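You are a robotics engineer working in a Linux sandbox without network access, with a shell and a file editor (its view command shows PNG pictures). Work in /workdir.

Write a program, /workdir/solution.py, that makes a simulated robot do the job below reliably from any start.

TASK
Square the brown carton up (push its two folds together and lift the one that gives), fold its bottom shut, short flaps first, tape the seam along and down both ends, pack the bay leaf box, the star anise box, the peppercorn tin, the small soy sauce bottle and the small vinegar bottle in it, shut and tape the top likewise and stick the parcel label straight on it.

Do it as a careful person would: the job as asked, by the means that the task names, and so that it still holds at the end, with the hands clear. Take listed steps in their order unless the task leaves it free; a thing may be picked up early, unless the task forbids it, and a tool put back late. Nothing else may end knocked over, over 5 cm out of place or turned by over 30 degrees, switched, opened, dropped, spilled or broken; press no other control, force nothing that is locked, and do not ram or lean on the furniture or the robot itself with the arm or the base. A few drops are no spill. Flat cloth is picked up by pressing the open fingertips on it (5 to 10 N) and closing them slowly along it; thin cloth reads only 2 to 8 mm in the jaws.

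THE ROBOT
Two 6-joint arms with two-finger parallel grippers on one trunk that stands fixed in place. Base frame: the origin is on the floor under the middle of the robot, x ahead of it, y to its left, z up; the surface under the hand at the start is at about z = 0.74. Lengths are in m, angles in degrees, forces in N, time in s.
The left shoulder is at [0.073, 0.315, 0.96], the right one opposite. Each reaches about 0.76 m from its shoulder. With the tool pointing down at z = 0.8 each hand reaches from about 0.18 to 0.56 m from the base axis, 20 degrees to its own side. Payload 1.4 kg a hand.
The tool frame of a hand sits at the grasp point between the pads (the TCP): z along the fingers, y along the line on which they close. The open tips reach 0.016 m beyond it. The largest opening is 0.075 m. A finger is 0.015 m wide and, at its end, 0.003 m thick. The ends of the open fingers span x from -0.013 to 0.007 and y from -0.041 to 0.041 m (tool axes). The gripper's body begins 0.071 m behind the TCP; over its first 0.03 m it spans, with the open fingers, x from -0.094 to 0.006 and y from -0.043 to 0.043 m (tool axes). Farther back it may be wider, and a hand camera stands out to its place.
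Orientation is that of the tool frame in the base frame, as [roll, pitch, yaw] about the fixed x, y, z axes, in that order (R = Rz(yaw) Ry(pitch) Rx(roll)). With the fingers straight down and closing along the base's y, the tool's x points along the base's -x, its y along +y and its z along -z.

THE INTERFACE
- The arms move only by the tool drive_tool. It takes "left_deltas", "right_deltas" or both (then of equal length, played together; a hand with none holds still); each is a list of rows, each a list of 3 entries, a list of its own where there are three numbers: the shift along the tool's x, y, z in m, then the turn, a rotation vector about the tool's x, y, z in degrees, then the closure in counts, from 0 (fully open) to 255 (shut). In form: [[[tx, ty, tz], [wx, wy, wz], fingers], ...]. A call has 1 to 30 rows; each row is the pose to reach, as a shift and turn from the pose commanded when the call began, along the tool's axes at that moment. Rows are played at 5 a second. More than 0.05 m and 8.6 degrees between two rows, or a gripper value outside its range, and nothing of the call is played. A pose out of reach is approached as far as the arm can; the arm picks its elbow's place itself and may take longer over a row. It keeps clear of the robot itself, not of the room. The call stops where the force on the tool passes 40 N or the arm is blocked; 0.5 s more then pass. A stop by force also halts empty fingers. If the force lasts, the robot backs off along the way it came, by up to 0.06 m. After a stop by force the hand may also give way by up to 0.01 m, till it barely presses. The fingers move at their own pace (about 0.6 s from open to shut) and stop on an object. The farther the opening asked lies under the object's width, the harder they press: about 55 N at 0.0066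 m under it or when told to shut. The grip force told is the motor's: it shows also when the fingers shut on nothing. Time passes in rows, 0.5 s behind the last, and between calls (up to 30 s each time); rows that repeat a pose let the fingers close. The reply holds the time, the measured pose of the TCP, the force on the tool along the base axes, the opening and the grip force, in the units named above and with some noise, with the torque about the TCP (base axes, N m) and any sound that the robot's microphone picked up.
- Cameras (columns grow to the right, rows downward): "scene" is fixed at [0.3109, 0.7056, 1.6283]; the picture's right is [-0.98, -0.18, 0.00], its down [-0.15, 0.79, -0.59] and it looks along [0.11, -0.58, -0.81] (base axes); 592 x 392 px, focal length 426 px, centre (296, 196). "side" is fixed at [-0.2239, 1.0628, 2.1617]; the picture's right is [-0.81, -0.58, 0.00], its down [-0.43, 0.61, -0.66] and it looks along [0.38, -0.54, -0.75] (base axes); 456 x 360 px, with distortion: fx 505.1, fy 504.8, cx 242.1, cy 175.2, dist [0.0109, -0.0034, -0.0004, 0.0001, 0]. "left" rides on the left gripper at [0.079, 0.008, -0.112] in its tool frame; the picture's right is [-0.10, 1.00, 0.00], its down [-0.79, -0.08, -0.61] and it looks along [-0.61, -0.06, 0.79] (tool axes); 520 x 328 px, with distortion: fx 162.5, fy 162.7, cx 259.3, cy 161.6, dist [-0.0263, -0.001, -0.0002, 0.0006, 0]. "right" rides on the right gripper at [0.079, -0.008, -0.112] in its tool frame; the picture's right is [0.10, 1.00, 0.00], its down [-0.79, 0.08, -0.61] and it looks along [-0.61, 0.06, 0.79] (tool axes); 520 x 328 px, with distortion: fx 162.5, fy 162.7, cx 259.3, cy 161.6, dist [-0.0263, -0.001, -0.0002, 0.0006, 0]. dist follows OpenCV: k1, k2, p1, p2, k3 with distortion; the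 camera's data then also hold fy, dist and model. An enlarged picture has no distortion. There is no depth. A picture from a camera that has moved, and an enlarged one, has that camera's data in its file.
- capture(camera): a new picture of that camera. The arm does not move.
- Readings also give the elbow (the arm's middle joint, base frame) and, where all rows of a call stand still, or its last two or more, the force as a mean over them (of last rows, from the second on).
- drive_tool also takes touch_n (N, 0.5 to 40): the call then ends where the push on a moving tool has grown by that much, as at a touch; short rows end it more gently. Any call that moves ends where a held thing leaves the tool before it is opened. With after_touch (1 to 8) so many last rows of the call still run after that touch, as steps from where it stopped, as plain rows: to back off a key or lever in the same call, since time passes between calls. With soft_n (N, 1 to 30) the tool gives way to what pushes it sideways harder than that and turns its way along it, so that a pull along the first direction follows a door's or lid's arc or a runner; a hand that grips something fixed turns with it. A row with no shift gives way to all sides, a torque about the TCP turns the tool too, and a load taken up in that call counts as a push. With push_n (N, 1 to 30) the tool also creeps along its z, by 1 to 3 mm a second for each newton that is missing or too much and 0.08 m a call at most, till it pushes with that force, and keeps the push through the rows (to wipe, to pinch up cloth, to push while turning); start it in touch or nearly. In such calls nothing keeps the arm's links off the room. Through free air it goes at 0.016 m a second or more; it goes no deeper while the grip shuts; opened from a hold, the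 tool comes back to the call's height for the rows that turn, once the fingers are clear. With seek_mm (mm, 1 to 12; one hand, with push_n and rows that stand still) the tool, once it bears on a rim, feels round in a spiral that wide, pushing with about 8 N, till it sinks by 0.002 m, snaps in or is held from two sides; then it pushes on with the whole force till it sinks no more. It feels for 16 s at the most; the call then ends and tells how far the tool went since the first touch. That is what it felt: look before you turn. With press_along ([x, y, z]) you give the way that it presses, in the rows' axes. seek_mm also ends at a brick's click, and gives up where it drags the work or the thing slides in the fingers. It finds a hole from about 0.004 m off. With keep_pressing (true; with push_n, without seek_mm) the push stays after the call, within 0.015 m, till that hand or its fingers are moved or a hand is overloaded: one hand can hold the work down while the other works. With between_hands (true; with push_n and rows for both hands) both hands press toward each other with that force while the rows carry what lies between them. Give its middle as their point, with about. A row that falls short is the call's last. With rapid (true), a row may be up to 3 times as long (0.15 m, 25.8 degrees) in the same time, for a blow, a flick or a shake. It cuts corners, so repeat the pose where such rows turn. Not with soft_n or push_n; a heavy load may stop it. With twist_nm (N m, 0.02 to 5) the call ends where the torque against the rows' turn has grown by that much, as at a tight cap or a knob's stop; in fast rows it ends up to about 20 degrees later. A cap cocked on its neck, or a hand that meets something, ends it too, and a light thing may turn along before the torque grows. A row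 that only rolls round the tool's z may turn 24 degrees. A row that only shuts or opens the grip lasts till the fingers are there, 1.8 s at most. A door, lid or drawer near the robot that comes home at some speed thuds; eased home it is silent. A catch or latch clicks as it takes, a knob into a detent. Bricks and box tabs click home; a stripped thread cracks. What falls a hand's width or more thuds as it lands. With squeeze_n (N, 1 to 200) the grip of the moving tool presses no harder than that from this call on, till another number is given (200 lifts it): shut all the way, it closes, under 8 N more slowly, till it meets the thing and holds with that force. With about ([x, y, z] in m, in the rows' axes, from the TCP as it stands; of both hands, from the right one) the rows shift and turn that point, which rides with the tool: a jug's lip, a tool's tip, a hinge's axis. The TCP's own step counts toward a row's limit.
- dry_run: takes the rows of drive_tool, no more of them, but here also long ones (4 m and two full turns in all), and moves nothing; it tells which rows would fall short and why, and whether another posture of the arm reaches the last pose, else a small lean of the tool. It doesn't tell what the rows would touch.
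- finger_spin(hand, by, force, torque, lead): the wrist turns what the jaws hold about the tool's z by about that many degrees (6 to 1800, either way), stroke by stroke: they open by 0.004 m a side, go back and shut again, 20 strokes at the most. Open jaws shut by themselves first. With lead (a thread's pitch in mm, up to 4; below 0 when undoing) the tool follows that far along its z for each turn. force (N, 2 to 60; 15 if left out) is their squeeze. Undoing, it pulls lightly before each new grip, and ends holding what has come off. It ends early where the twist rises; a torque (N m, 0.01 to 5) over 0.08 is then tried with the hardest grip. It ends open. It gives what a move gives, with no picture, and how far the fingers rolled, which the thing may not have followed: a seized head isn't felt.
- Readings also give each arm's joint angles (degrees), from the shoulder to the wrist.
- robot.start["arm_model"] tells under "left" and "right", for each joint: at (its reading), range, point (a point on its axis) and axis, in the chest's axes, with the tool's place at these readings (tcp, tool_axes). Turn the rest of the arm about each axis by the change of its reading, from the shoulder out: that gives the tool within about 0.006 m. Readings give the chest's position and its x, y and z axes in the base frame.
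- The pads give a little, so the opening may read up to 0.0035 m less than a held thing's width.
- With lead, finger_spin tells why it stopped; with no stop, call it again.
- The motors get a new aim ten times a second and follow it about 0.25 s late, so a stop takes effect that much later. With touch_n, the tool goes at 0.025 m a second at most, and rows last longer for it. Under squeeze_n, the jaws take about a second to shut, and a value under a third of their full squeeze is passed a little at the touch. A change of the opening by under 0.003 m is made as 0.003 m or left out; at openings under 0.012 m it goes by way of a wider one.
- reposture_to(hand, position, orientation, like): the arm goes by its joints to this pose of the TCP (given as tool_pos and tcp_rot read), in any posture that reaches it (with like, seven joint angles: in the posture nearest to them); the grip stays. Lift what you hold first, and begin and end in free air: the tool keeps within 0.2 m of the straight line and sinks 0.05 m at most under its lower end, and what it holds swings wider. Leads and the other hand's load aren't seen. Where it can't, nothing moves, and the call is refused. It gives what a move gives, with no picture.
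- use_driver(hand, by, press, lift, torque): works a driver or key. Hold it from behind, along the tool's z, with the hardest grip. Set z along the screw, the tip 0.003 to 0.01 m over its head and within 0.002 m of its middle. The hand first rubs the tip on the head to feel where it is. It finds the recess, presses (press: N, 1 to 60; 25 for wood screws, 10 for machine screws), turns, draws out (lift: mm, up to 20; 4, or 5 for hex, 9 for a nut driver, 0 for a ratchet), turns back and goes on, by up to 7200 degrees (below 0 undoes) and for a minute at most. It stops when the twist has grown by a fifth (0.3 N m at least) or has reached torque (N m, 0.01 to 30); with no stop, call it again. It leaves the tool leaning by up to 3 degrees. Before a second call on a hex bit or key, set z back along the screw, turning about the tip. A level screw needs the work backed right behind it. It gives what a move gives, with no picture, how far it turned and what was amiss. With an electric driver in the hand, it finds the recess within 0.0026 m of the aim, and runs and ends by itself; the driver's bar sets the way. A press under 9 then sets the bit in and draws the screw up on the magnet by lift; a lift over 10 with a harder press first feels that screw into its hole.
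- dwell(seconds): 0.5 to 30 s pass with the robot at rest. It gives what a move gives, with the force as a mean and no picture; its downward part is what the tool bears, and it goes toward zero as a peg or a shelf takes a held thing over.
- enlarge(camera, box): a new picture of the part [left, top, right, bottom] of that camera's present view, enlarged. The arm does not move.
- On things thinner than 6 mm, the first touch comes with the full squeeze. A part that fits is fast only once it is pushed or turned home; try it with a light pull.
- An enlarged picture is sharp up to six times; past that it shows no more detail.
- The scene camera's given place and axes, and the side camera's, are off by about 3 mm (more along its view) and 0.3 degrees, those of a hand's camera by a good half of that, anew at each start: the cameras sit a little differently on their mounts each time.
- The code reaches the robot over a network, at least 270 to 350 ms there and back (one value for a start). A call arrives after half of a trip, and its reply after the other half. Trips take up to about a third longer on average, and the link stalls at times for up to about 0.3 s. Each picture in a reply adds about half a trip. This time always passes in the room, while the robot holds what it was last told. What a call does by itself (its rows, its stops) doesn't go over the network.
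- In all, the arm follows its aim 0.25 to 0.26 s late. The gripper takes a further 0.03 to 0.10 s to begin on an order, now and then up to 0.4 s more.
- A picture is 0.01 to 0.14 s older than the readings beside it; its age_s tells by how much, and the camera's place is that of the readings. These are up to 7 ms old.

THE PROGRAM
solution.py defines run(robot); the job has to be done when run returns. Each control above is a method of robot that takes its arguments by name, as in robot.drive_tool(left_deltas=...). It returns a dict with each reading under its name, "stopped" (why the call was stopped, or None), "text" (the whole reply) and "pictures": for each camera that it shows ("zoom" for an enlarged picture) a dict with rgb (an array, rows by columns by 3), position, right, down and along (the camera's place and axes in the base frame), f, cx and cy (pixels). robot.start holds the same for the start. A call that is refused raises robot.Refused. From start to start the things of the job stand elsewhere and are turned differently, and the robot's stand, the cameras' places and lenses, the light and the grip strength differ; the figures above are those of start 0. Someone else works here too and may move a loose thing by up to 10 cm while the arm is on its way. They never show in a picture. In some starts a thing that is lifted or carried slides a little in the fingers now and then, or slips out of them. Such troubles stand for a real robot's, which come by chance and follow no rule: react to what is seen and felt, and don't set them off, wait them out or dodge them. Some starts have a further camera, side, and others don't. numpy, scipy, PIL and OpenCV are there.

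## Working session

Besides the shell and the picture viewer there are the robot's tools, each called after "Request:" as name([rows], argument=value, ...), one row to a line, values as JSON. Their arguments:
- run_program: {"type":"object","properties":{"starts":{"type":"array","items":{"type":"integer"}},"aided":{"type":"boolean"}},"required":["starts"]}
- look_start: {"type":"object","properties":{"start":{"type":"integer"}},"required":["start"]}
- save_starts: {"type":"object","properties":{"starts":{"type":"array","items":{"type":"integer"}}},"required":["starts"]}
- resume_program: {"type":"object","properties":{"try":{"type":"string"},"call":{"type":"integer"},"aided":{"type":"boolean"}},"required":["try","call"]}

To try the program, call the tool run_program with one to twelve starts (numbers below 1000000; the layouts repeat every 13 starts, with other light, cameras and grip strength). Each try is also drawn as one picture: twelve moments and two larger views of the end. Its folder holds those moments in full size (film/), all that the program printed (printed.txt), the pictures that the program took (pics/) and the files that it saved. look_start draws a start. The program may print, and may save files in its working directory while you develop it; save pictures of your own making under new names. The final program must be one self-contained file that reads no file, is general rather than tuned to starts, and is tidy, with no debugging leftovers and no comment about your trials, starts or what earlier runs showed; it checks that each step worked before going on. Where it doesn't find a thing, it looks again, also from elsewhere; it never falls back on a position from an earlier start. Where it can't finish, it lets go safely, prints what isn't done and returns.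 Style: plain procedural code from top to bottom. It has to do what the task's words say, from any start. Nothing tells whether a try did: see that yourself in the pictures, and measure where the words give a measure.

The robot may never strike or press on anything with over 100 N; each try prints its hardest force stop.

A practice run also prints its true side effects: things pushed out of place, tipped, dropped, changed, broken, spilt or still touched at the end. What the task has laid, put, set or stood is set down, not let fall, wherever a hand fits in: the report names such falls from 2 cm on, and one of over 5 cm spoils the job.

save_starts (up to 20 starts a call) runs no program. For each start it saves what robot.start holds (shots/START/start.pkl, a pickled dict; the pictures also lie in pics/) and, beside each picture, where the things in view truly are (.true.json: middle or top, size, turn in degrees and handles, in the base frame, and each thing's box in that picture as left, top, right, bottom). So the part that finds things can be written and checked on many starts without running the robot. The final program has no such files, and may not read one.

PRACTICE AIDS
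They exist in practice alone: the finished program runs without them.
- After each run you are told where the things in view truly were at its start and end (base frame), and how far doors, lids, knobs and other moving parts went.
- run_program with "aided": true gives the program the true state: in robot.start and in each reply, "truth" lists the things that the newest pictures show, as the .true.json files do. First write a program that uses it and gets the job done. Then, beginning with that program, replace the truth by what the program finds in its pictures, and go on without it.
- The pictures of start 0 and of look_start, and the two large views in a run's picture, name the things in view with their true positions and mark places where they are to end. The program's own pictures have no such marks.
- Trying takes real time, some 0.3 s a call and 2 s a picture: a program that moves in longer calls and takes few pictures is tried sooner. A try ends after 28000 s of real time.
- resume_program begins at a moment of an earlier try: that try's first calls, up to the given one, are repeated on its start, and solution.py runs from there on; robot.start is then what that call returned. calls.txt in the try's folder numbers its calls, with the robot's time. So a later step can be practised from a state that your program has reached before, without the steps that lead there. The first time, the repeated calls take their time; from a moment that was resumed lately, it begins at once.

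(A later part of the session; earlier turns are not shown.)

```bash
cd /workdir; cat new/d_see.py new/e_things.py
```

```text
# ---------------------------------------------------------------- pictures

LENS = np.array([0.079, 0.0, -0.112])


def about(point, six):
    return pose(point) @ nudge(six) @ pose(-point)


def camera_pose(picture):
    """Where the camera truly was: its given pose, put right by what is known of the arm or the stand."""
    camera, given = picture["camera"], picture["given"]
    if camera not in HANDS:
        return S["stands"][camera] @ given
    return truly(camera, picture["read"]) @ ARM[camera]["mount"] @ inv(picture["read"]) @ given


def robot_balls():
    balls = []
    for hand in HANDS:
        T = here(hand)
        q, _, links = postures(ARM[hand], T[None])
        points = forward(ARM[hand], q[0])[1]
        balls += [carried(T, hand_balls(width(hand))), np.column_stack([links[0], LINK_RADII]), beads(points[0], points[1], 0.06), beads(points[1], points[2], 0.045)]
    return np.vstack(balls)


def develop(camera, given, read, balls):
    """A picture without distortion, with its camera's true pose and, for each pixel, how far one sees before the robot is in the way."""
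    rgb, f, cx, cy = np.ascontiguousarray(given["rgb"]), given["f"], given["cx"], given["cy"]
    valid = np.ones(rgb.shape[:2], np.uint8)
    if given.get("dist") is not None:
        lens = np.array([[f, 0, cx], [0, given["fy"], cy], [0, 0, 1]])
        cx, cy, size = cx + 20, cy + 10, (rgb.shape[1] + 40, rgb.shape[0] + 20)
        maps = cv2.initUndistortRectifyMap(lens, np.array(given["dist"], float), None, np.array([[f, 0, cx], [0, f, cy], [0, 0, 1]]), size, cv2.CV_32FC1)
        rgb, valid = cv2.remap(rgb, *maps, cv2.INTER_CUBIC, borderMode=cv2.BORDER_REPLICATE), cv2.remap(valid, *maps, cv2.INTER_NEAREST)
    axes = Rot.from_matrix(np.column_stack([given["right"], given["down"], given["along"]])).as_matrix()
    picture = dict(camera=camera, rgb=rgb, f=f, centre=np.array([cx, cy]), given=pose(given["position"], axes), read=read)
    picture["T"] = camera_pose(picture)
    h, w = valid.shape
    ways = rays(picture, np.stack(np.meshgrid(np.arange(0, w, 3) + 1, np.arange(0, h, 3) + 1), -1)).astype(np.float32)
    sight = np.full(ways.shape[:2], 9.0, np.float32)
    for ball in balls:
        to = (ball[:3] - picture["T"][:3, 3]).astype(np.float32)
        if to @ to > (ball[3] + 0.03) ** 2:
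            along = ways @ to
            hit = (along > 0) & (to @ to - along ** 2 < (ball[3] + 0.004) ** 2)
            sight[hit] = np.minimum(sight[hit], along[hit])
    sight = cv2.erode(sight, np.ones((3, 3), np.uint8)).repeat(3, 0).repeat(3, 1)[:h, :w]
    picture["sight"] = sight * cv2.erode(valid, np.ones((5, 5), np.uint8), borderValue=0)
    return picture


def look(camera, middle=None, radius=0.2):
    """A new picture; a fixed camera is enlarged on a place if one is given."""
    if middle is None or camera in HANDS:
        reply = S["robot"].capture(camera=camera)
        given = reply["pictures"][camera]
    else:
        whole = S["whole"][camera]
        uv, distance = project(whole, middle)
        size = np.array(whole["size"], float)
        half = size / 2 * min(2 * whole["f"] * radius / distance / size[1], 0.99)
        uv = np.clip(uv - whole["shift"], half, size - half)
        reply = S["robot"].enlarge(camera=camera, box=[round(v) for v in np.r_[uv - half, uv + half]])
        given = reply["pictures"]["zoom"]
    picture = develop(camera, given, read_pose(camera) if camera in HANDS else None, robot_balls())
    after_look(reply, picture)  #dbg
    return picture


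def project(picture, points):
    """Pixels and distances of points."""
    d = (np.asarray(points) - picture["T"][:3, 3]) @ picture["T"][:3, :3]
    return picture["centre"] + picture["f"] * d[..., :2] / np.maximum(d[..., 2:], 1e-3), np.linalg.norm(d, axis=-1)


def rays(picture, uv):
    xy = (np.asarray(uv) - picture["centre"]) / picture["f"]
    return unit(np.concatenate([xy, np.ones_like(xy[..., :1])], -1)) @ picture["T"][:3, :3].T


def on_level(picture, uv, z):
    way, eye = rays(picture, uv), picture["T"][:3, 3]
    return eye + way * (z - eye[2]) / np.minimum(way[..., 2:], -1e-3)


def sample(image, uv, how=cv2.INTER_LINEAR):
    """An image's values at pixels; zero outside it."""
    flat = np.clip(uv.reshape(-1, 2), -9, 9999).astype(np.float32)
    padded = np.concatenate([flat, np.zeros((-len(flat) % 256 or 256, 2), np.float32)]).reshape(-1, 256, 2)
    return cv2.remap(image, padded, None, how).reshape((-1,) + image.shape[2:])[:len(flat)].reshape(uv.shape[:-1] + image.shape[2:])


def in_sight(picture, points):
    uv, distance = project(picture, points)
    return sample(picture["sight"], uv, cv2.INTER_NEAREST) > distance + 0.01


# ---------------------------------------------------------------- measuring the arms

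SURVEY = [(14, 20, 89, 62, 118, 101), (-23, 34, 94, 73, 54, 70), (-21, 22, 112, 14, 24, 41), (-23, 49, 73, 75, 22, 6),
          (42, -28, 91, 67, 107, -12), (33, 5, 131, 11, 145, -26), (38, 8, 135, 15, 153, -77), (28, 13, 101, 56, 86, -89)]
VIEWS = [aim([0, 0, -1], X)] + [aim([a, b, -0.3], -UP) for a, b in ((1, 0), (0, 1), (0, -1), (-1, 0))]
ARM_DOUBT = [0.008] * 3 + [0.05] * 3 + [0.005] * 3 + [0.007, 0.02, 0.007] + [0.0025] * 3 + [0.004] * 3
STAND_DOUBT = [0.0035] * 3 + [0.005] * 3


def landmarks(picture):
    """Directions (in the camera's axes) and descriptions of the marks in a picture, found in views that are square to the room."""
    sift = cv2.SIFT_create(contrastThreshold=0.012, edgeThreshold=12)
    grey, free = cv2.cvtColor(picture["rgb"], cv2.COLOR_RGB2GRAY), (picture["sight"] > 5).astype(np.uint8)
    f = 260 if picture["camera"] in HANDS else 330
    n = int(1.1 * f)
    grid = np.stack([*np.meshgrid(np.arange(-n, n) / f, np.arange(-n, n) / f), np.ones((2 * n, 2 * n))], -1)
    ways, looks = [], []
    for view in VIEWS:
        uv = project(picture, picture["T"][:3, 3] + grid @ view.T)[0]
        mask = cv2.erode(sample(free, uv, cv2.INTER_NEAREST), np.ones((9, 9), np.uint8))
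        if mask.mean() < 0.03:
            continue
        image = sample(grey, uv, cv2.INTER_CUBIC)
        found = sorted(sift.detect(image, mask), key=lambda mark: -mark.response)[:500]
        marks = [cv2.KeyPoint(*at, size, 0, 0, octave) for at, size, octave in {(m.pt, m.size, m.octave) for m in found if m.size > 2.2}]
        if marks:
            marks, described = sift.compute(image, marks)
            at = (np.array([mark.pt for mark in marks]) - n) / f
            ways.append(unit(np.column_stack([at, np.ones(len(at))])) @ view.T @ picture["T"][:3, :3])
            looks.append(np.sqrt(described / described.sum(1, keepdims=True)))
    return np.vstack(ways), np.vstack(looks)


def skew(a, b, base):
    """By what angle two lines of sight, from the two ends of a base, miss each other."""
    na, nb = np.cross(base, a), np.cross(base, b)
    return (na * b).sum(-1) / np.sqrt((na ** 2).sum(-1) + (nb ** 2).sum(-1) + 1e-12)


def same_marks(pictures):
    """Rows of (one picture, another, the direction of a mark in the one, its direction in the other)."""
    marks, rows = [landmarks(picture) for picture in pictures], []
    for i, j in itertools.combinations(range(len(pictures)), 2):
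        (a, looks_a), (b, looks_b), A, B = marks[i], marks[j], pictures[i]["T"], pictures[j]["T"]
        base = B[:3, 3] - A[:3, 3]
        if np.linalg.norm(base) > 0.04:
            alike = looks_a @ looks_b.T
            k = alike.argmax(1)
            second = np.where(b[k] @ b.T > 0.9997, 0, alike).max(1)
            good = (alike.argmax(0)[k] == np.arange(len(a))) & (1 - alike.max(1) < 0.56 * (1 - second))
            good &= np.abs(skew(a @ A[:3, :3].T, b[k] @ B[:3, :3].T, base)) < 0.11
            if good.sum() >= 5:
                rows += [(i, j, *a[n], *b[k[n]]) for n in np.flatnonzero(good)]
    return np.array(rows).reshape(-1, 8)


def set_flaws(flaws):
    for hand, own in zip(HANDS, flaws[:36].reshape(2, 3, 6)):
        ARM[hand].update(off=np.degrees(own[0]), seat=about(READ[hand]["point"][0], own[1]), mount=about(LENS, own[2]))
    for (camera, whole), own in zip(S["whole"].items(), flaws[36:].reshape(-1, 6)):
        S["stands"][camera] = about(whole["given"][:3, 3], own)


def tip_height(T):
    return apply(T, [[-0.013, 0, 0.016], [0.007, 0, 0.016]])[:, 2].min()


def solve_flaws(pictures, rows, touches=()):
    """Finds the joints' offsets and the seats of arms and cameras under which all the pictures agree; returns how many marks bear them out.

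    Touches are (hand, pose as read, height of what the fingertips rested on)."""
    first, second = rows[:, :2].astype(int).T
    doubt = np.array(ARM_DOUBT * 2 + STAND_DOUBT * len(S["whole"]))

    def misses(flaws):
        set_flaws(flaws)
        T = np.array([camera_pose(picture) for picture in pictures])
        A, B = T[first], T[second]
        return np.r_[skew(np.einsum("nij,nj->ni", A[:, :3, :3], rows[:, 2:5]), np.einsum("nij,nj->ni", B[:, :3, :3], rows[:, 5:]), B[:, :3, 3] - A[:, :3, 3]),
                     [tip_height(truly(hand, read)) - height for hand, read, height in touches]]

    flaws, pair = np.zeros(len(doubt)), first * len(pictures) + second
    for scale in (0.06, 0.04, 0.02, 0.012, 0.008, 0.005, 0.004, 0.004, 0.004):
        miss = misses(flaws)
        slopes = np.column_stack([(misses(flaws + step) - miss) / 1e-5 for step in 1e-5 * np.eye(len(flaws))])
        weight = 1 / (1 + (miss[:len(rows)] / scale) ** 2) ** 2
        weight = np.r_[weight / scale ** 2 / (1 + np.bincount(pair, weight)[pair] / 15), [0.001 ** -2] * len(touches)]
        flaws = flaws - np.linalg.solve(slopes.T @ (slopes * weight[:, None]) + np.diag(doubt ** -2), slopes.T @ (weight * miss) + flaws / doubt ** 2)
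    good = np.abs(misses(flaws)) < 0.006
    for picture in pictures:
        picture["T"] = camera_pose(picture)
    log("flaws", len(rows), good.sum(), np.degrees(flaws[:6]).round(1), np.degrees(flaws[18:24]).round(1), (misses(flaws)[len(rows):] * 1000).round(1))  #dbg
    return good.sum()


def open_cameras():
    S.update(stands={}, whole={})
    for camera, given in S["robot"].start["pictures"].items():
        if camera not in HANDS:
            S["stands"][camera] = pose()
            whole = develop(camera, given, None, robot_balls())
            S["whole"][camera] = dict(whole, size=given["rgb"].shape[1::-1], shift=whole["centre"] - [given["cx"], given["cy"]])


def measure_arms():
    """Looks round with both hands, high over the table, and learns where the arms truly are; returns the pictures and their marks."""
    high = [block(pose(), [0.2, -1, 0.6], [1.2, 1, 0.85]), block(pose(), [0.58, -0.35, 0.6], [1.2, 0.45, 1.06])]
    for hand in ("right", "left"):
        travel(hand, rest_pose(hand), high)
    pictures = list(S["whole"].values())
    for shift in (0, 7):
        for q in SURVEY:
            ends = {hand: forward(ARM[hand], np.add(q, [shift, -shift, 0, 0, 0, shift]))[0] for hand in HANDS}
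            play({hand: way_to(hand, ends[hand], high + [block(pose(), [-0.3, 0, 0.6], [1, -SIDE[hand], 1.6])]) for hand in HANDS})
            pictures += [look(hand) for hand in HANDS]
        rows = same_marks(pictures)
        if solve_flaws(pictures, rows) > 500:
            return pictures, rows
    raise Trouble("the pictures do not show where the arms are")


# ---------------------------------------------------------------- finding the coloured things

def patch(colour, middle, u, v, step=0.005):
    """Probes (place, normal, area, colour) on a rectangle with half sides u and v; it faces along u x v."""
    a, b = (np.linspace(-1, 1, 2 * max(2, round(2 * np.linalg.norm(w) / step)) + 1)[1::2] for w in (u, v))
    places = (middle + a[:, None, None] * u + b[:, None] * v).reshape(-1, 3)
    normal = np.cross(u, v)
    return np.column_stack([places, np.tile([*unit(normal), 4 * np.linalg.norm(normal) / len(places), COLOURS.index(colour)], (len(places), 1))])


def brick(colour, low, high, faces="xXyYZ", step=0.005):
    middle, half = (np.array(high) + low) / 2, np.diag(np.subtract(high, low)) / 2
    parts = []
    for face in faces:
        k, sign = "xyz".index(face.lower()), 1 if face.isupper() else -1
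        parts.append(patch(colour, middle + sign * half[k], sign * half[(k + 1) % 3], half[(k + 2) % 3], step))
    return np.vstack(parts)


def frame_of(colour, low, high, wide, z=0.0):
    """Probes on a flat band round a rectangle."""
    (x0, y0), (x1, y1) = low, high
    sides = [(x0 - wide, y0, x0, y1), (x1, y0, x1 + wide, y1), (x0, y0 - wide, x1, y0), (x0, y1, x1, y1 + wide)]
    return np.vstack([brick(colour, [a, b, z - 0.001], [c, d, z], "Z", 0.008) for a, b, c, d in sides])


def turned(profile, middle=NONE, step=0.004):
    """Probes on a turned shape; its profile is a list of (colour, radius, height, next radius, next height), going up and in."""
    rows = []
    for colour, r0, z0, r1, z1 in profile:
        length = math.hypot(r1 - r0, z1 - z0)
        rings = max(1, round(length / step))
        for s in (np.arange(rings) + 0.5) / rings:
            r, z = r0 + s * (r1 - r0), z0 + s * (z1 - z0)
            n = max(5, round(2 * math.pi * r / step))
            for a in (np.arange(n) + s * rings) * 360 / n:
                out = np.array([cos(a), sin(a), 0])
                rows.append([*(middle + r * out + z * UP), *((out * (z1 - z0) + UP * (r0 - r1)) / length), 2 * math.pi * r / n * length / rings, COLOURS.index(colour)])
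    return np.array(rows)


def spice_box(colour, size):
    x, y, z = np.array(size) / 2
    return np.vstack([brick(colour, [-x, -y, -z], [x, y, z], "xXyYz"), brick(colour, [-x, y / 2, 0], [x, y, z], "Z"), brick("bright", [-x, -y, 0], [x, y / 2, z], "Z")])


def weighed(probes, factor):
    return probes * [1, 1, 1, 1, 1, 1, factor, 1]


def bottle(cap, contents):
    body = [("white", 0.022, 0.005, 0.022, 0.039), (cap, 0.022, 0.039, 0.022, 0.046), (contents, 0.022, 0.047, 0.02, 0.058), (contents, 0.02, 0.058, 0.0135, 0.066)]
    return np.vstack([turned(body, -0.0405 * UP), weighed(turned([(cap, 0.0125, 0.067, 0.0125, 0.081), (cap, 0.0125, 0.081, 0, 0.081)], -0.0405 * UP, 0.003), 4)])


COLOURS = ["bright", "white", "green", "blue", "red", "orange", "roll", "purple", "dark", "wood", "table", "other", "dull"]
GOODS = {
    "bay leaf box": dict(size=np.array([0.048, 0.085, 0.032]), round=False, probes=spice_box("green", [0.048, 0.085, 0.032])),
    "star anise box": dict(size=np.array([0.045, 0.065, 0.04]), round=False, probes=spice_box("orange", [0.045, 0.065, 0.04])),
    "peppercorn tin": dict(size=np.array([0.05, 0.05, 0.056]), round=True, probes=turned(
        [("white", 0.024, 0.004, 0.024, 0.036), ("dark", 0.024, 0.038, 0.024, 0.043), ("white", 0.025, 0.045, 0.025, 0.056), ("white", 0.025, 0.056, 0, 0.056),
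         ("other", 0.035, 0.064, 0.029, 0.056)], -0.028 * UP)),
    "small soy sauce bottle": dict(size=np.array([0.044, 0.044, 0.081]), round=True, probes=bottle("green", "dark")),
    "small vinegar bottle": dict(size=np.array([0.044, 0.044, 0.081]), round=True, probes=bottle("blue", "wood"))}
HUB = np.array([0.039, 0.01, 0.0])
GUN_PROBES = np.vstack([brick("red", [-0.1535, -0.028, -0.018], [-0.03, -0.006, 0.018], "xyYZ", 0.006),
                        turned([("red", 0.037, 0.028, 0, 0.028), ("roll", 0.053, -0.022, 0.053, 0.025), ("roll", 0.053, 0.025, 0.04, 0.025)], HUB, 0.006)])
LABEL_PROBES = brick("bright", [-0.038, -0.057, -0.001], [0.038, 0.057, 0], "Z")
HALF_LABEL_PROBES = np.vstack([LABEL_PROBES, weighed(frame_of("dull", [-0.038, -0.057], [0.038, 0.057], 0.012), 2)])
HALF_LABEL_PROBES = HALF_LABEL_PROBES[HALF_LABEL_PROBES[:, 1] > 0]
FEEDER_PROBES = np.vstack([brick("dark", [-0.058, -0.026, -0.075], [0.058, 0.082, 0], "xXY", 0.012), brick("dark", [-0.058, 0.059, -0.01], [0.058, 0.082, 0], "Z"),
                           brick("dark", [-0.058, -0.026, -0.01], [-0.04, 0.059, 0], "Z"), brick("dark", [0.04, -0.026, -0.01], [0.058, 0.059, 0], "Z")])
TRAY_PROBES = np.vstack([frame_of("purple", [-0.08, -0.14], [0.08, 0.14], 0.013), frame_of("wood", [-0.1, -0.16], [0.1, 0.16], 0.008)])
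BOARD = pose(NONE, aim([-sin(60), 0, cos(60)], UP))
BOARD_PROBES = np.vstack([frame_of("white", [-0.2, 0.012], [0.2, 0.293], 0.012), frame_of("other", [-0.212, 0], [0.212, 0.305], 0.02),
                          weighed(brick("white", [-0.2, 0, -0.001], [0.2, 0.3, 0], "Z", 0.02), 0.3)])
TABLE_GRID = np.stack([*np.meshgrid(np.arange(0.3, 0.75, 0.01), np.arange(-0.6, 0.65, 0.01))], -1).reshape(-1, 2)


def ramp(value, none, full):
    return np.clip((value - none) / (full - none), 0, 1)


def colours(picture):
    """For each of the colours a map from -1 (not this colour) to 1; the table's wood is the standard for hue and brightness."""
    if "colours" not in picture:
        logs = np.log(cv2.GaussianBlur(picture["rgb"].astype(np.float32), (0, 0), 0.7) + 8)
        hues = np.dstack([logs[..., 0] - logs[..., 1], logs[..., 2] - logs[..., 1], logs.mean(2)])
        spots = np.column_stack([TABLE_GRID, np.full(len(TABLE_GRID), TABLE)])
        wood = sample(hues, project(picture, spots[in_sight(picture, spots)])[0])
        wood = wood[(np.abs(wood[:, 0] - 0.28) < 0.17) & (np.abs(wood[:, 1] + 0.39) < 0.17)]
        known = S.setdefault("wood", {})
        if len(wood) > 150:
            known[picture["camera"]] = np.r_[np.median(wood[:, :2], 0), np.percentile(wood[:, 2], 60)]
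        a, b, light = (hues - known.get(picture["camera"], [0.27, -0.39, 4.8])).astype(np.float32).transpose(2, 0, 1)
        grey = ramp(np.hypot(a + 0.18, b - 0.29), 0.25, 0.14)
        maps = dict(
            bright=ramp(light, -0.1, 0.2) * ramp(b - a, 0.12, 0.25), white=grey * ramp(light, -0.85, -0.5),
            green=ramp(a, -0.25, -0.38) * ramp(b + a, 0.05, -0.1), blue=ramp(b, 0.42, 0.55) * ramp(a, -0.15, -0.28),
            red=ramp(a, 0.15, 0.3) * ramp(a + b, 0.25, 0.45) * ramp(b - a, 0.15, 0), orange=ramp(a, 0.08, 0.2) * ramp(b, 0.25, 0.1),
            roll=ramp(a - b, 0.2, 0.45), purple=ramp(b, 0.38, 0.52) * ramp(a, -0.2, -0.08),
            dark=ramp(light, -0.1, -0.35) * ramp(b, 0, 0.12) * ramp(b, 0.58, 0.45), wood=ramp(np.hypot(a, b), 0.26, 0.14))
        maps["table"] = maps["wood"] * ramp(light, -0.65, -0.4)
        maps["other"] = 1 - maps["white"] * ramp(light, -0.3, 0)
        maps["dull"] = 1 - maps["bright"]
        picture["colours"] = np.vstack([2 * maps[name] - 1 for name in COLOURS]).astype(np.float32)
    return picture["colours"]


def fineness(picture, place):
    """How much a picture counts for something at this place, by its pixels to the millimetre."""
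    return min(picture["f"] / project(picture, place)[1] / 1000, 1.2) ** 2


def colour_match(picture, probes, T):
    """How well a picture agrees with a thing's probes at each of many poses, from -1 to 1; what is hidden counts as 0."""
    turn = T[:, :3, :3].transpose(0, 2, 1)
    places = T[:, None, :3, 3] + probes[:, :3] @ turn
    uv, distance = project(picture, places)
    facing = ((probes[:, 3:6] @ turn) * (picture["T"][:3, 3] - places)).sum(-1) / distance
    weight = probes[:, 6] * np.maximum(facing - 0.1, 0)
    seen = sample(picture["sight"], uv, cv2.INTER_NEAREST) > distance + 0.01
    uv[..., 1] += probes[:, 7] * len(picture["rgb"])
    return (weight * seen * sample(colours(picture), uv)).sum(1) / (weight.sum(1) + 0.03 * probes[:, 6].sum())


def best_of(score, guess, spread, rounds=7, n=150):
    """Improves a guess of some numbers by trying many near it; returns them with their score."""
    dice, guess, cover = np.random.default_rng(0), np.array(guess, float), np.diag(np.square(spread))
    for _ in range(rounds):
        tries = dice.multivariate_normal(guess, cover, n)
        tries[0] = guess
        good = tries[np.argsort(-score(tries))[:n // 8]]
        guess, cover = good.mean(0), 0.25 * cover + np.cov(good.T)
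    return guess, score(guess[None])[0]


def flat_poses(numbers, z):
    return pose(np.column_stack([numbers[:, :2], np.full(len(numbers), z)]), rot(UP, numbers[:, 2]))


def lattice(low, high, step, yaws):
    return np.stack(np.meshgrid(np.arange(low[0], high[0], step), np.arange(low[1], high[1], step), yaws), -1).reshape(-1, 3)


def peaks(numbers, scores, count, gap):
    """The best few of many poses that are not beside one another."""
    picks, scores = [], scores.copy()
    for _ in range(count):
        picks.append(numbers[scores.argmax()])
        scores[np.linalg.norm((numbers - picks[-1])[:, :3] * [1, 1, 0.0008], axis=1) < gap] = -9
    return picks


def find(pictures, probes, z, low, high, yaws, step=0.012, rest=np.eye(4)):
    """The pose (x, y and yaw within bounds) at which a thing best fits the pictures, and how well it fits the best of them."""
    few, numbers = probes[np.random.default_rng(0).choice(len(probes), 100, p=probes[:, 6] / probes[:, 6].sum())], lattice(low, high, step, yaws)
    few[:, 6] = 1
    places = np.column_stack([numbers[::37, :2], np.full(len(numbers[::37]), z)])
    pictures = sorted(pictures, key=lambda picture: -in_sight(picture, places).mean() * fineness(picture, places.mean(0)) ** 0.5)[:8]
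    rough = sum(np.concatenate([colour_match(picture, few, T @ rest) for T in np.array_split(flat_poses(numbers, z), 1 + len(numbers) // 4000)]) for picture in pictures)
    results = []
    for start in peaks(numbers, rough, 3, 2 * step):
        weights = np.array([fineness(picture, [*start[:2], z]) for picture in pictures])
        used = np.argsort(-weights * [max(colour_match(picture, probes, flat_poses(start[None], z) @ rest)[0] + 0.3, 0.01) for picture in pictures])[:4]

        def score(tries):
            return sum(weights[k] * colour_match(pictures[k], probes[::1 + len(probes) // 500], flat_poses(tries, z) @ rest) for k in used) / weights[used].sum()

        results.append(best_of(score, start, [0.6 * step, 0.6 * step, 8 if len(yaws) > 1 else 0.01]))
    numbers = max(results, key=lambda result: result[1])[0]
    T = flat_poses(numbers[None], z) @ rest
    return T[0], max(colour_match(picture, probes, T)[0] for picture in pictures)


# ---------------------------------------------------------------- the table and the flat carton, seen from above

CELL, CORNER = 0.002, np.array([0.1, -0.9])
CELLS = CORNER + CELL * np.stack(np.meshgrid(np.arange(340), np.arange(720), indexing="ij"), -1)


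def from_above(pictures, z, values):
    """The mean, over the pictures that see each cell of a level, of values(picture, the cells' pixels, which of them are seen); and its weight."""
    places, total, weights = np.dstack([CELLS, np.full(CELLS.shape[:2], z)]), 0, 0
    for picture in pictures:
        uv, distance = project(picture, places)
        seen = (sample(picture["sight"], uv, cv2.INTER_NEAREST) > distance + 0.01).astype(np.float32)
        weight = seen * np.minimum(picture["f"] * (picture["T"][2, 3] - z) / distance ** 2 / 600, 1) ** 2
        total, weights = total + weight * values(picture, uv, seen), weights + weight
    return (total / (weights + 0.01)).astype(np.float32), weights


def table_edges(pictures):
    """The x of the table's near edge and the y of its right edge."""
    bare = from_above(pictures, TABLE, lambda picture, uv, seen: sample(colours(picture), uv + [0, COLOURS.index("table") * len(picture["rgb"])]))[0]
    x, y = CELLS[:, 0, 0], CELLS[0, :, 1]
    near = x[np.cumsum(np.percentile(bare[:, np.abs(y) < 0.45], 60, axis=1) - 0.3).argmin()]
    return near, y[np.cumsum(np.percentile(bare[(x > near + 0.02) & (x < near + 0.45)], 85, axis=0) - 0.3).argmin()]


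def dark_lines(picture, uv, seen):
    light = seen * np.log(sample(picture["rgb"][..., 0].astype(np.float32), uv) + 8)
    wide, narrow = (cv2.GaussianBlur(light, (0, 0), size) / (cv2.GaussianBlur(seen, (0, 0), size) + 1e-4) for size in (4, 0.8))
    return np.clip(wide - narrow, -0.15, 0.15)


def find_flat(pictures, low, high):
    """The flat carton by its outline, creases and slots: a frame under the middle of its lower long wall, and how clearly it shows."""
    lines = from_above(pictures, TABLE + 0.008, dark_lines)[0]
    dark, busy = np.clip(lines / 0.03, -1, 1), np.minimum(cv2.blur(np.abs(lines), (5, 5)) / 0.02, 1)
    lengthwise = np.vstack([np.linspace([x, 0.1, 0], [x, -0.25, 0], 14) for x in (-0.126, -0.0505, 0.0505, 0.126)])
    crosswise = np.vstack([np.linspace([-0.12, y, 0], [0.12, y, 0], 12) for y in (0.11, -0.038, -0.042, -0.26)])
    plain = np.array([[x, y, 0] for x in (-0.09, -0.02, 0.02, 0.09) for y in (0.08, 0.035, -0.01, -0.07, -0.12, -0.17, -0.22)])

    def score(tries):
        T = flat_poses(tries, 0)
        return sum(weight * sample(image, ((T[:, None, :2, 3] + P @ T[:, :2, :3].transpose(0, 2, 1) - CORNER) / CELL)[..., ::-1]).mean(1)
                   for weight, image, P in ((0.55, dark, lengthwise), (0.55, dark, crosswise), (-0.4, busy, plain)))

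    tries = lattice(low, high, 0.004, np.arange(-24, 25, 2))
    starts = peaks(tries, np.concatenate([score(part) for part in np.array_split(tries, 30)]), 3, 0.03)
    _, (_, second), (numbers, best) = sorted((best_of(score, start, [0.003, 0.003, 1.5]) for start in starts), key=lambda result: result[1])
    return flat_poses(numbers[None], TABLE)[0], best + 2 * (best - second)
```

```bash
cd /workdir; cat new/f_shapes.py new/g_room.py new/g_sight.py new/h_gun.py
```

```text
# ---------------------------------------------------------------- the shapes of carton and tape gun

HALF = np.array([0.075, 0.11, 0.049])
CARD, FLAP, SHORT_FLAP = 0.0035, 0.0775, 0.0765
FLAPS = {"left": Y, "right": -Y, "far": X, "near": -X}
OPEN = dict.fromkeys(FLAPS, 0.0)
SHUT = dict.fromkeys(FLAPS, 90.0)
ON_FLAPS, ON_SIDE, ON_BOTTOM = HALF[2] + FLAP, HALF[0] + CARD, HALF[2] + CARD
TOP, END, TAPE = HALF[2] + CARD, HALF[1] + CARD, 0.048


def flap_frame(name, angle, end=1):
    """A frame on a flap's hinge, in the carton's frame: x along the hinge, y out of the flap's outer face, z toward its free edge."""
    out, up = FLAPS[name], end * UP
    z, y = cos(angle) * up - sin(angle) * out, cos(angle) * out + sin(angle) * up
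    return pose(out * HALF + up * (HALF[2] - CARD * (name in HANDS)), np.column_stack([np.cross(y, z), y, z]))


def panels(upper, lower):
    """The walls and flaps of the squared carton, by name, each as a frame and two corners."""
    parts = {}
    for name in FLAPS:
        wide, long, inset = (HALF[0], SHORT_FLAP, CARD) if name in HANDS else (HALF[1], FLAP, 0)
        parts[name + " wall"] = flap_frame(name, 0), [-wide, 0, 2 * (inset - HALF[2])], [wide, CARD, 0]
        parts[name] = flap_frame(name, upper[name]), [0.003 - wide, 0, 0], [wide - 0.003, CARD, long]
        parts[name + " below"] = flap_frame(name, lower[name], -1), [0.003 - wide, 0, 0], [wide - 0.003, CARD, long]
    return parts


def carton_blocks(B, upper, lower, but=()):
    return [block(B @ F, low, high) for name, (F, low, high) in panels(upper, lower).items() if name not in but]


def flap_grip(name, angle, along, slant, flip, deep, tilt=0.0):
    """The tool's pose, in the carton's frame, for pinching a flap with fingers that slant along its free edge."""
    R = rot(X, -tilt) @ aim([-sin(slant), 0, -cos(slant)], flip * Y)
    return flap_frame(name, angle) @ pose([along, CARD / 2, FLAP - deep], R)


def tipped(xy, yaw, tip, lift=0.0, closed=ON_FLAPS):
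    """The carton resting on the table, from lying with its upper flaps toward the robot (tip 0) to standing (tip 90)."""
    return pose([*xy, TABLE + closed * sin(tip) + ON_SIDE * cos(tip) + lift], rot(UP, yaw) @ rot(Y, tip - 90))


ROLLER, ROLLER_RADIUS = np.array([0.1415, -0.0505, 0.0]), 0.012
GUN_WEIGHT, GUN_MIDDLE, GUN_LYING = 4.0, np.array([0.02, 0.0, 0.0]), TABLE + 0.029
GUN_BALLS = np.vstack([beads([-0.14, -0.017, 0], [-0.04, -0.017, 0], 0.017), [[*(HUB + 0.027 * rot(UP, a)[0]), 0.029] for a in range(0, 360, 60)],
                       beads(ROLLER - 0.017 * UP, ROLLER + 0.017 * UP, ROLLER_RADIUS, n=3), beads([0.105, -0.025, -0.011], [0.105, -0.025, 0.011], 0.018, n=2)])
CARRYING = pose([-0.066, -0.017, -0.003], leaning(0, 30))
WORKING = pose([-0.066, -0.017, -0.003], leaning(0, 10, 180))


def gun_blocks(G):
    return [block(G, [-0.1535, -0.028, -0.018], [-0.026, -0.006, 0.018]), block(G, [-0.03, -0.045, -0.029], [0.092, 0.063, 0.029]),
            block(G, [0.09, -0.063, -0.029], [0.154, -0.01, 0.029])]


def rolling(y, z, slope):
    """The gun, in the carton's frame, with its roller over the seam at y and z and its handle rising at a slope toward +y."""
    R = rot(UP, -90) @ rot(Y, slope) @ rot(X, 90)
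    return pose([0, y, z] - R @ ROLLER, R)


# ---------------------------------------------------------------- the room

def room(*but):
    """Blocks that fill what stands in the room, except for the things named; a flap's name leaves out that flap."""
    things, (near, right) = S["things"], S["edges"]
    blocks = [block(pose(), [near, -1.2, 0.6], [1.2, 1.2, TABLE]), block(things["board"], [-0.212, 0, -0.1], [0.212, 0.305, 0.003]),
              block(pose(), [near + 0.1, right - 0.06, 0], [1.2, -2, 2]), block(pose(), [near + 0.1, right + 1.33, 0], [1.2, 2, 2]),
              block(things["feeder"], [-0.06, -0.028, -0.075], [0.06, 0.085, -0.001])]
    if "label" not in but and "label" in things:
        blocks.append(block(things["label"], [-0.038, -0.057, -0.002], [0.038, 0, 0]))
    if "gun" not in but and "gun" in things:
        blocks += gun_blocks(things["gun"])
    if "carton" not in but and S["upper"]:
        blocks += carton_blocks(things["carton"], S["upper"], S["lower"], but)
    elif "carton" not in but:
        blocks.append(block(things["carton"], [-0.127, -0.26, 0], [0.127, 0.11, 0.008]))
    return blocks + [block(things[name], -good["size"] / 2, good["size"] / 2) for name, good in GOODS.items() if name in things and name not in but]


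def glance(place, radius=0.2, hands=HANDS):
    """Pictures of a place from the fixed cameras and from those hands that see it."""
    pictures = [look(camera, place, radius) for camera in S["whole"]]
    for hand in hands:
        lens = here(hand) @ pose(LENS)
        if unit(place - lens[:3, 3]) @ lens[:3, :3] @ [-0.61, 0, 0.79] > 0.55:
            pictures.append(look(hand))
    return pictures


def search(name, pictures, near=None, within=0.13):
    """A thing's pose and whether it shows clearly; it is sought near a place if one is given."""
    low, high = ((0.25, -0.7), (0.8, 0.75)) if near is None else (near[:2] - within, near[:2] + within)
    if name == "carton":
        T, score = find_flat(pictures, np.maximum(low, (0.3, -0.15)), np.minimum(high, (0.66, 0.4)))
    elif name == "board":
        T, score = find(pictures, BOARD_PROBES, TABLE + 0.005, (0.52, -0.3), (0.85, 0.25), np.arange(-18, 19, 6), 0.02, BOARD)
    elif name == "gun":
        T, score = find(pictures, GUN_PROBES, GUN_LYING, low, high, np.arange(-180, 180, 15), 0.02)
    elif name == "label":
        T, score = find(pictures, np.vstack([LABEL_PROBES, weighed(FEEDER_PROBES, 0.3)]), TABLE + 0.075, low, high, np.arange(-140, -39, 10), 0.016)
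    elif name == "tray":
        T, score = find(pictures, TRAY_PROBES, TABLE + 0.012, low, high, np.arange(0, 180, 10), 0.02)
    else:
        good = GOODS[name]
        T, score = find(pictures, good["probes"], TABLE + 0.004 + good["size"][2] / 2, low, high,
                        [0] if good["round"] else np.arange(-180, 180, 15), 0.008 if good["round"] else 0.012)
    log("  seen", name, T[:3, 3], round(yaw_of(T)), round(score, 2), true_miss(name, T))  #dbg
    return T, score > 0.4


def find_all(pictures):
    things = S["things"]
    for name in ["carton", "board", "gun", "label", "tray", *GOODS]:
        near = things["tray"][:3, 3] if name in GOODS else None
        things[name], clear = search(name, pictures, near, 0.15)
        if not clear:
            things[name], clear = search(name, glance(things[name][:3, 3], 0.3) + pictures, near, 0.2)
        if not clear:
            raise Trouble(f"the {name} is not to be seen")
    things["feeder"] = things["label"]
    S["edges"] = table_edges(pictures)


def survey():
    open_cameras()
    pictures, rows = measure_arms()
    S.update(survey=([{key: picture[key] for key in ("camera", "given", "read")} for picture in pictures], rows), upper=None, lower=None)
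    for hand in HANDS:
        travel(hand, rest_pose(hand), [block(pose(), [0.2, -1, 0.6], [1.2, 1, 0.85])])
    pictures += [look(camera, np.array([0.48, y, TABLE]), 0.22) for camera in S["whole"] for y in (-0.35, 0.0, 0.4)] + [look(hand) for hand in HANDS]
    find_all(pictures)


def lookout(hand, place, facing=UP):
    """A free pose from which a hand's camera sees a place well, from the side that the place faces."""
    T = forward(ARM[hand], np.random.default_rng(0).uniform([-55, -25, 50, -10, 30, -100], [55, 60, 140, 75, 150, 100], (6000, 6)))[0]
    to = place - T[:, :3, 3] - T[:, :3, :3] @ LENS
    view = np.minimum((unit(to) * (T[:, :3, :3] @ [-0.2, 0, 0.98])).sum(1), 0.85) + np.minimum(-unit(to) @ facing, 0.65) - 2 * np.abs(np.linalg.norm(to, axis=1) - 0.27)
    few = np.argsort(-view)[:600]
    score = ease(hand, T[few], room(), outline(OTHER[hand], here(OTHER[hand])), width(hand), S["load"][hand], 0.06, 0.0)
    return T[few][(2 * np.minimum(score, 0.7) + view[few]).argmax()]


def look_again(name, hands=HANDS):
    """Finds a thing anew near where it was last seen, at need from elsewhere; tells whether it and the hands have stayed where they were."""
    before, pictures = S["things"][name], []
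    for k, radius in enumerate((0.25 if name == "carton" else 0.2, 0.33, 0.25)):
        for hand in hands if k == 2 else ():
            travel(hand, lookout(hand, before[:3, 3]), room())
        pictures = pictures * (k < 2) + glance(before[:3, 3], radius, hands)
        T, clear = search(name, pictures, before[:3, 3], 0.13 if k < 2 else 0.2)
        if clear:
            S["things"][name], S["last seen in"] = T, pictures
            distance, angle = apart(before, T)
            return k < 2 and distance < 0.02 and (angle < 12 or name in GOODS and GOODS[name]["round"])
    raise Trouble(f"the {name} is not to be seen")


# ---------------------------------------------------------------- finding the squared carton by its edges

def edge_maps(picture):
    """For a fine and a coarse search, and eight directions each: how much more of an edge there is at a pixel than round about."""
    if "edges" not in picture:
        logs = np.log(cv2.GaussianBlur(picture["rgb"].astype(np.float32), (0, 0), 0.9) + 10)
        shades = np.dstack([logs.mean(2), 1.5 * (logs[..., 0] - logs[..., 2])])
        gx, gy = (cv2.Sobel(shades, cv2.CV_32F, *order) / 8 for order in ((1, 0), (0, 1)))
        fine, coarse = [], []
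        for angle in np.arange(8) * 22.5:
            over, along = (np.linalg.norm(float(cos(a)) * gx + float(sin(a)) * gy, axis=2) for a in (angle, angle + 90))
            edge = np.maximum(over - 1.5 * along, 0)
            edge /= edge + 0.025
            wide = cv2.dilate(cv2.GaussianBlur(edge, (0, 0), 1), np.ones((7, 7), np.uint8))
            fine.append(cv2.GaussianBlur(edge, (0, 0), 1.3) - cv2.blur(edge, (31, 31)))
            coarse.append(cv2.GaussianBlur(wide, (0, 0), 1.5) - cv2.blur(wide, (41, 41)))
        picture["edges"] = np.vstack(fine), np.vstack(coarse)
    return picture["edges"]


def carton_edges(upper, lower):
    """Points on the carton's edges and the edges' directions there, in its own frame."""
    lines = [([a * ON_SIDE, b * END, -HALF[2]], [a * ON_SIDE, b * END, HALF[2]]) for a in (-1, 1) for b in (-1, 1)]
    if upper == SHUT:
        lines += [([x, -END, TOP], [x, END, TOP]) for x in (-TAPE / 2, TAPE / 2)]
    for name, (F, low, high) in panels(upper, lower).items():
        if "wall" not in name:
            angle = (lower if "below" in name else upper)[name.split()[0]]
            rim = apply(F, [[x, CARD / 2 if angle < 70 else CARD, z] for x, z in ((low[0], 0), (low[0], high[2]), (high[0], high[2]), (high[0], 0))])
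            lines += (list(zip(rim, rim[1:])) if angle < 70 else []) + ([(rim[0], rim[3])] if angle > 30 else [])
    rows = [np.r_[p, unit(np.subtract(b, a))] for a, b in lines for p in np.linspace(a, b, 2 * round(np.linalg.norm(np.subtract(b, a)) / 0.01) + 1)[1::2]]
    return np.array(rows)


def unhidden(points, eye, upper, lower):
    """Which points, in the carton's frame, none of its panels hides from an eye."""
    free, starts = np.ones(len(points), bool), points + 0.008 * unit(eye - points)
    for F, low, high in panels(upper, lower).values():
        a, b = apply(inv(F), starts) - CARD / 2 * Y, apply(inv(F), eye) - CARD / 2 * Y
        share = a[:, 1] / (a[:, 1] - b[1] + 1e-9)
        hit = (a + share[:, None] * (b - a))[:, ::2]
        free &= ~((share > 0) & (share < 1) & (hit > np.array(low)[::2] - 0.003).all(1) & (hit < np.array(high)[::2] + 0.003).all(1))
    return free


def edge_match(picture, edges, B, level):
    """For each of many poses of the carton, the sum of the edge map over its edges' points, and how many of them are in sight."""
    places = B[:, None, :3, 3] + edges[:, :3] @ B[:, :3, :3].transpose(0, 2, 1)
    uv, distance = project(picture, places)
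    way = project(picture, places + 0.004 * edges[:, 3:] @ B[:, :3, :3].transpose(0, 2, 1))[0] - uv
    weight = (sample(picture["sight"], uv, cv2.INTER_NEAREST) > distance + 0.01) * np.minimum(np.linalg.norm(way, axis=-1) / 3, 1)
    uv[..., 1] += np.round(np.arctan2(-way[..., 0], way[..., 1]) * 8 / math.pi) % 8 * len(picture["rgb"])
    return (weight * sample(edge_maps(picture)[level], uv)).sum(1), weight.sum(1)


def fit_carton(pictures, before, upper, lower):
    """The carton, shifted and turned on the table from where it was before, as it best fits the pictures; its walls' shear; and whether it shows clearly."""
    edges, loose = carton_edges(upper, lower), upper == lower == OPEN

    def poses(numbers, sheared=True):
        shear = np.eye(3) + sheared * loose * (rot(UP, numbers[:, 3]) - np.eye(3)) * X
        return pose(before[:3, 3] + numbers[:, :3] * (X + Y), rot(UP, numbers[:, 2]) @ before[:3, :3] @ shear)

    def judge(near, level, every=1):
        back = inv(poses(near[None], False)[0])
        shown = [edges[unhidden(edges[:, :3], apply(back, picture["T"][:3, 3]), upper, lower)][::every] for picture in pictures]
        return lambda numbers: np.sum([edge_match(picture, own, poses(numbers), level) for picture, own in zip(pictures, shown) if len(own)], 0)

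    tries = np.pad(lattice((-0.126, -0.126), (0.13, 0.13), 0.007, np.arange(-32, 33, 4)), ((0, 0), (0, 1)))
    rough, results = judge(np.zeros(4), 1, 3), []
    for start in [np.zeros(4)] + peaks(tries, np.concatenate([rough(part)[0] for part in np.array_split(tries, 12)]), 4, 0.02):
        for level, spread in [(1, [0.005, 0.005, 3, 6])] * (1 + loose) + [(0, [0.003, 0.003, 1.5, 2.5])]:
            fine = judge(start, level)
            start = best_of(lambda numbers: fine(numbers)[0], start, spread, 4, 80)[0]
        results.append((*fine(start[None])[:, 0], start))
    total, count, best = max(results, key=lambda result: result[0])
    rival = max([other for other, _, numbers in results if np.linalg.norm((numbers - best)[:3] * [1, 1, 0.002]) > 0.02] + [0])
    S["fit"] = total / (count + 40), 1 - rival / max(total, 1e-6), count  #dbg
    return poses(best[None], False)[0], loose * best[3], total > 0.12 * (count + 40) and rival < 0.87 * total


def find_carton(free=HANDS):
    """Finds the squared carton anew, at need with the free hands looking from elsewhere; tells whether it and the hands have stayed where they were."""
    before, pictures = S["things"]["carton"], []
    for k, radius in enumerate((0.22, 0.32, 0.32)):
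        for hand in free if k == 2 else ():
            travel(hand, lookout(hand, before[:3, 3]), room())
        pictures += glance(before[:3, 3], radius)
        B, S["shear"], clear = fit_carton(pictures, before, S["upper"], S["lower"])
        carton_seen(pictures, B, clear)  #dbg
        if clear:
            S["things"]["carton"] = B
            distance, angle = apart(before, B)
            return k < 2 and distance < 0.02 and angle < 10
    raise Trouble("the carton is not to be seen as it should stand")


def bare_spots(pictures):
    """How many spots along the shut carton's seam and down its ends show no tape; it is warmer in colour than the card beside it."""
    B = S["things"]["carton"]
    spots = np.array([[0, y, TOP, *UP] for y in np.linspace(-0.1, 0.1, 11)] + [[0, s * END, TOP - z, *(s * Y)] for s in (-1, 1) for z in (0.012, 0.022, 0.032, 0.042)])
    places, best = np.stack([apply(B, spots[:, :3] + x * X) for x in (0, -0.045, 0.045)]), np.full(len(spots), -9.0)
    for picture in pictures:
        logs = np.log(cv2.GaussianBlur(picture["rgb"].astype(np.float32), (0, 0), 1.2) + 5)
        warmth = sample(logs[..., 0] - logs[..., 2], project(picture, places)[0])
        seen = in_sight(picture, places).all(0) & ((unit(picture["T"][:3, 3] - places[0]) * (spots[:, 3:] @ B[:3, :3].T)).sum(1) > 0.25)
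        best[seen] = np.maximum(best, warmth[0] - warmth[1:].mean(0))[seen]
    log("  tape", (best * 10).round().astype(int))  #dbg
    return ((best > -9) & (best < 0.1)).sum()


# ---------------------------------------------------------------- taking the tape gun and laying it down

def take_gun(grip):
    """Grips the lying gun by its handle and lifts it; returns where it lay."""
    for _ in range(4):
        travel("right", backed(S["things"]["gun"] @ grip, 0.085), room(), 0.06)
        if not look_again("gun", ["right"]):
            continue
        T = S["things"]["gun"] @ grip
        go("right", backed(T, 0.04), step=0.02)
        settle("right", backed(T, 0.04))
        go("right", told("right") @ pose([0, 0, 0.04]), step=0.015)
        jaws("right", 0.0, squeeze_n=200)
        if 0.018 < width("right") < 0.026:
            G = S["things"].pop("gun")
            S["load"]["right"], S["weight"]["right"] = carried(inv(grip), GUN_BALLS), (GUN_WEIGHT, apply(inv(grip), GUN_MIDDLE))
            log("  gun grip", mm((inv(G) @ here("right"))[:3, 3] - grip[:3, 3]), rotvec(T[:3, :3].T @ here("right")[:3, :3]).round(1), width("right"))  #dbg
            S["told"]["right"] = T
            go("right", moved(T, 0.01 * UP), moved(T, 0.05 * UP), step=0.015)
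            return G
        jaws("right", 0.06)
        go("right", backed(T, 0.085))
    raise Trouble("the tape gun could not be gripped")


def lay_gun(G, grip):
    T = G @ grip
    travel("right", moved(T, 0.05 * UP), room())
    go("right", moved(T, 0.012 * UP), step=0.015)
    settle("right", moved(T, 0.012 * UP), 1)
    S["load"]["right"], S["weight"]["right"] = None, (0, NONE)
    go("right", moved(told("right"), -0.014 * UP), step=0.004)
    jaws("right", 0.06)
    go("right", backed(told("right"), 0.08), step=0.02)
    S["things"]["gun"] = G


def parking_place():
    """A place out of the way where the gun lies so that it can be gripped both for carrying and for work."""
    (near, right), C = S["edges"], S["things"]["carton"]
    G = flat_poses(lattice((near + 0.02, right + 0.05), (0.6, 0.0), 0.02, np.arange(-180, 180, 10)), GUN_LYING)
    balls = G[:, None, :3, 3] + GUN_BALLS[:, :3] @ G[:, :3, :3].transpose(0, 2, 1)
    hub, blocks = G[:, :3, 3] + G[:, :3, :3] @ HUB, room("gun")
    clear = (gaps(balls, blocks[1:] + [block(C, [-0.18, -0.4, 0], [0.14, 0.11, 0.1])]) - GUN_BALLS[:, 3]).min(1)
    aside = np.linalg.norm(balls[..., :2] - [0.46, C[1, 3] - 0.08], axis=2).min(1)
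    inside = np.minimum(hub[:, 0] - near, hub[:, 1] - right - 0.02)
    score = np.minimum(np.minimum(clear / 0.035, (inside - 0.03) / 0.04), 1)
    G, score, aside, inside = (v[score > min(0.3, score.max() - 0.1)] for v in (G, score, aside, inside))
    for T in (G @ CARRYING, G @ WORKING, backed(G @ WORKING, 0.085)):
        score = np.minimum(score, ease("right", T, blocks, (), 0.06) / 0.8)
    k = (score + np.minimum(aside, 0.42) / 0.3 + inside).argmax()
    log("  parking", G[k, :2, 3], round(yaw_of(G[k])), "score", score[k].round(2), "aside", aside[k].round(2))  #dbg
    return G[k]


def park_gun():
    S["gun's home"] = take_gun(CARRYING)
    lay_gun(parking_place(), CARRYING)


def return_gun():
    take_gun(CARRYING)
    lay_gun(S["gun's home"], CARRYING)
    travel("right", rest_pose("right"), room())
```

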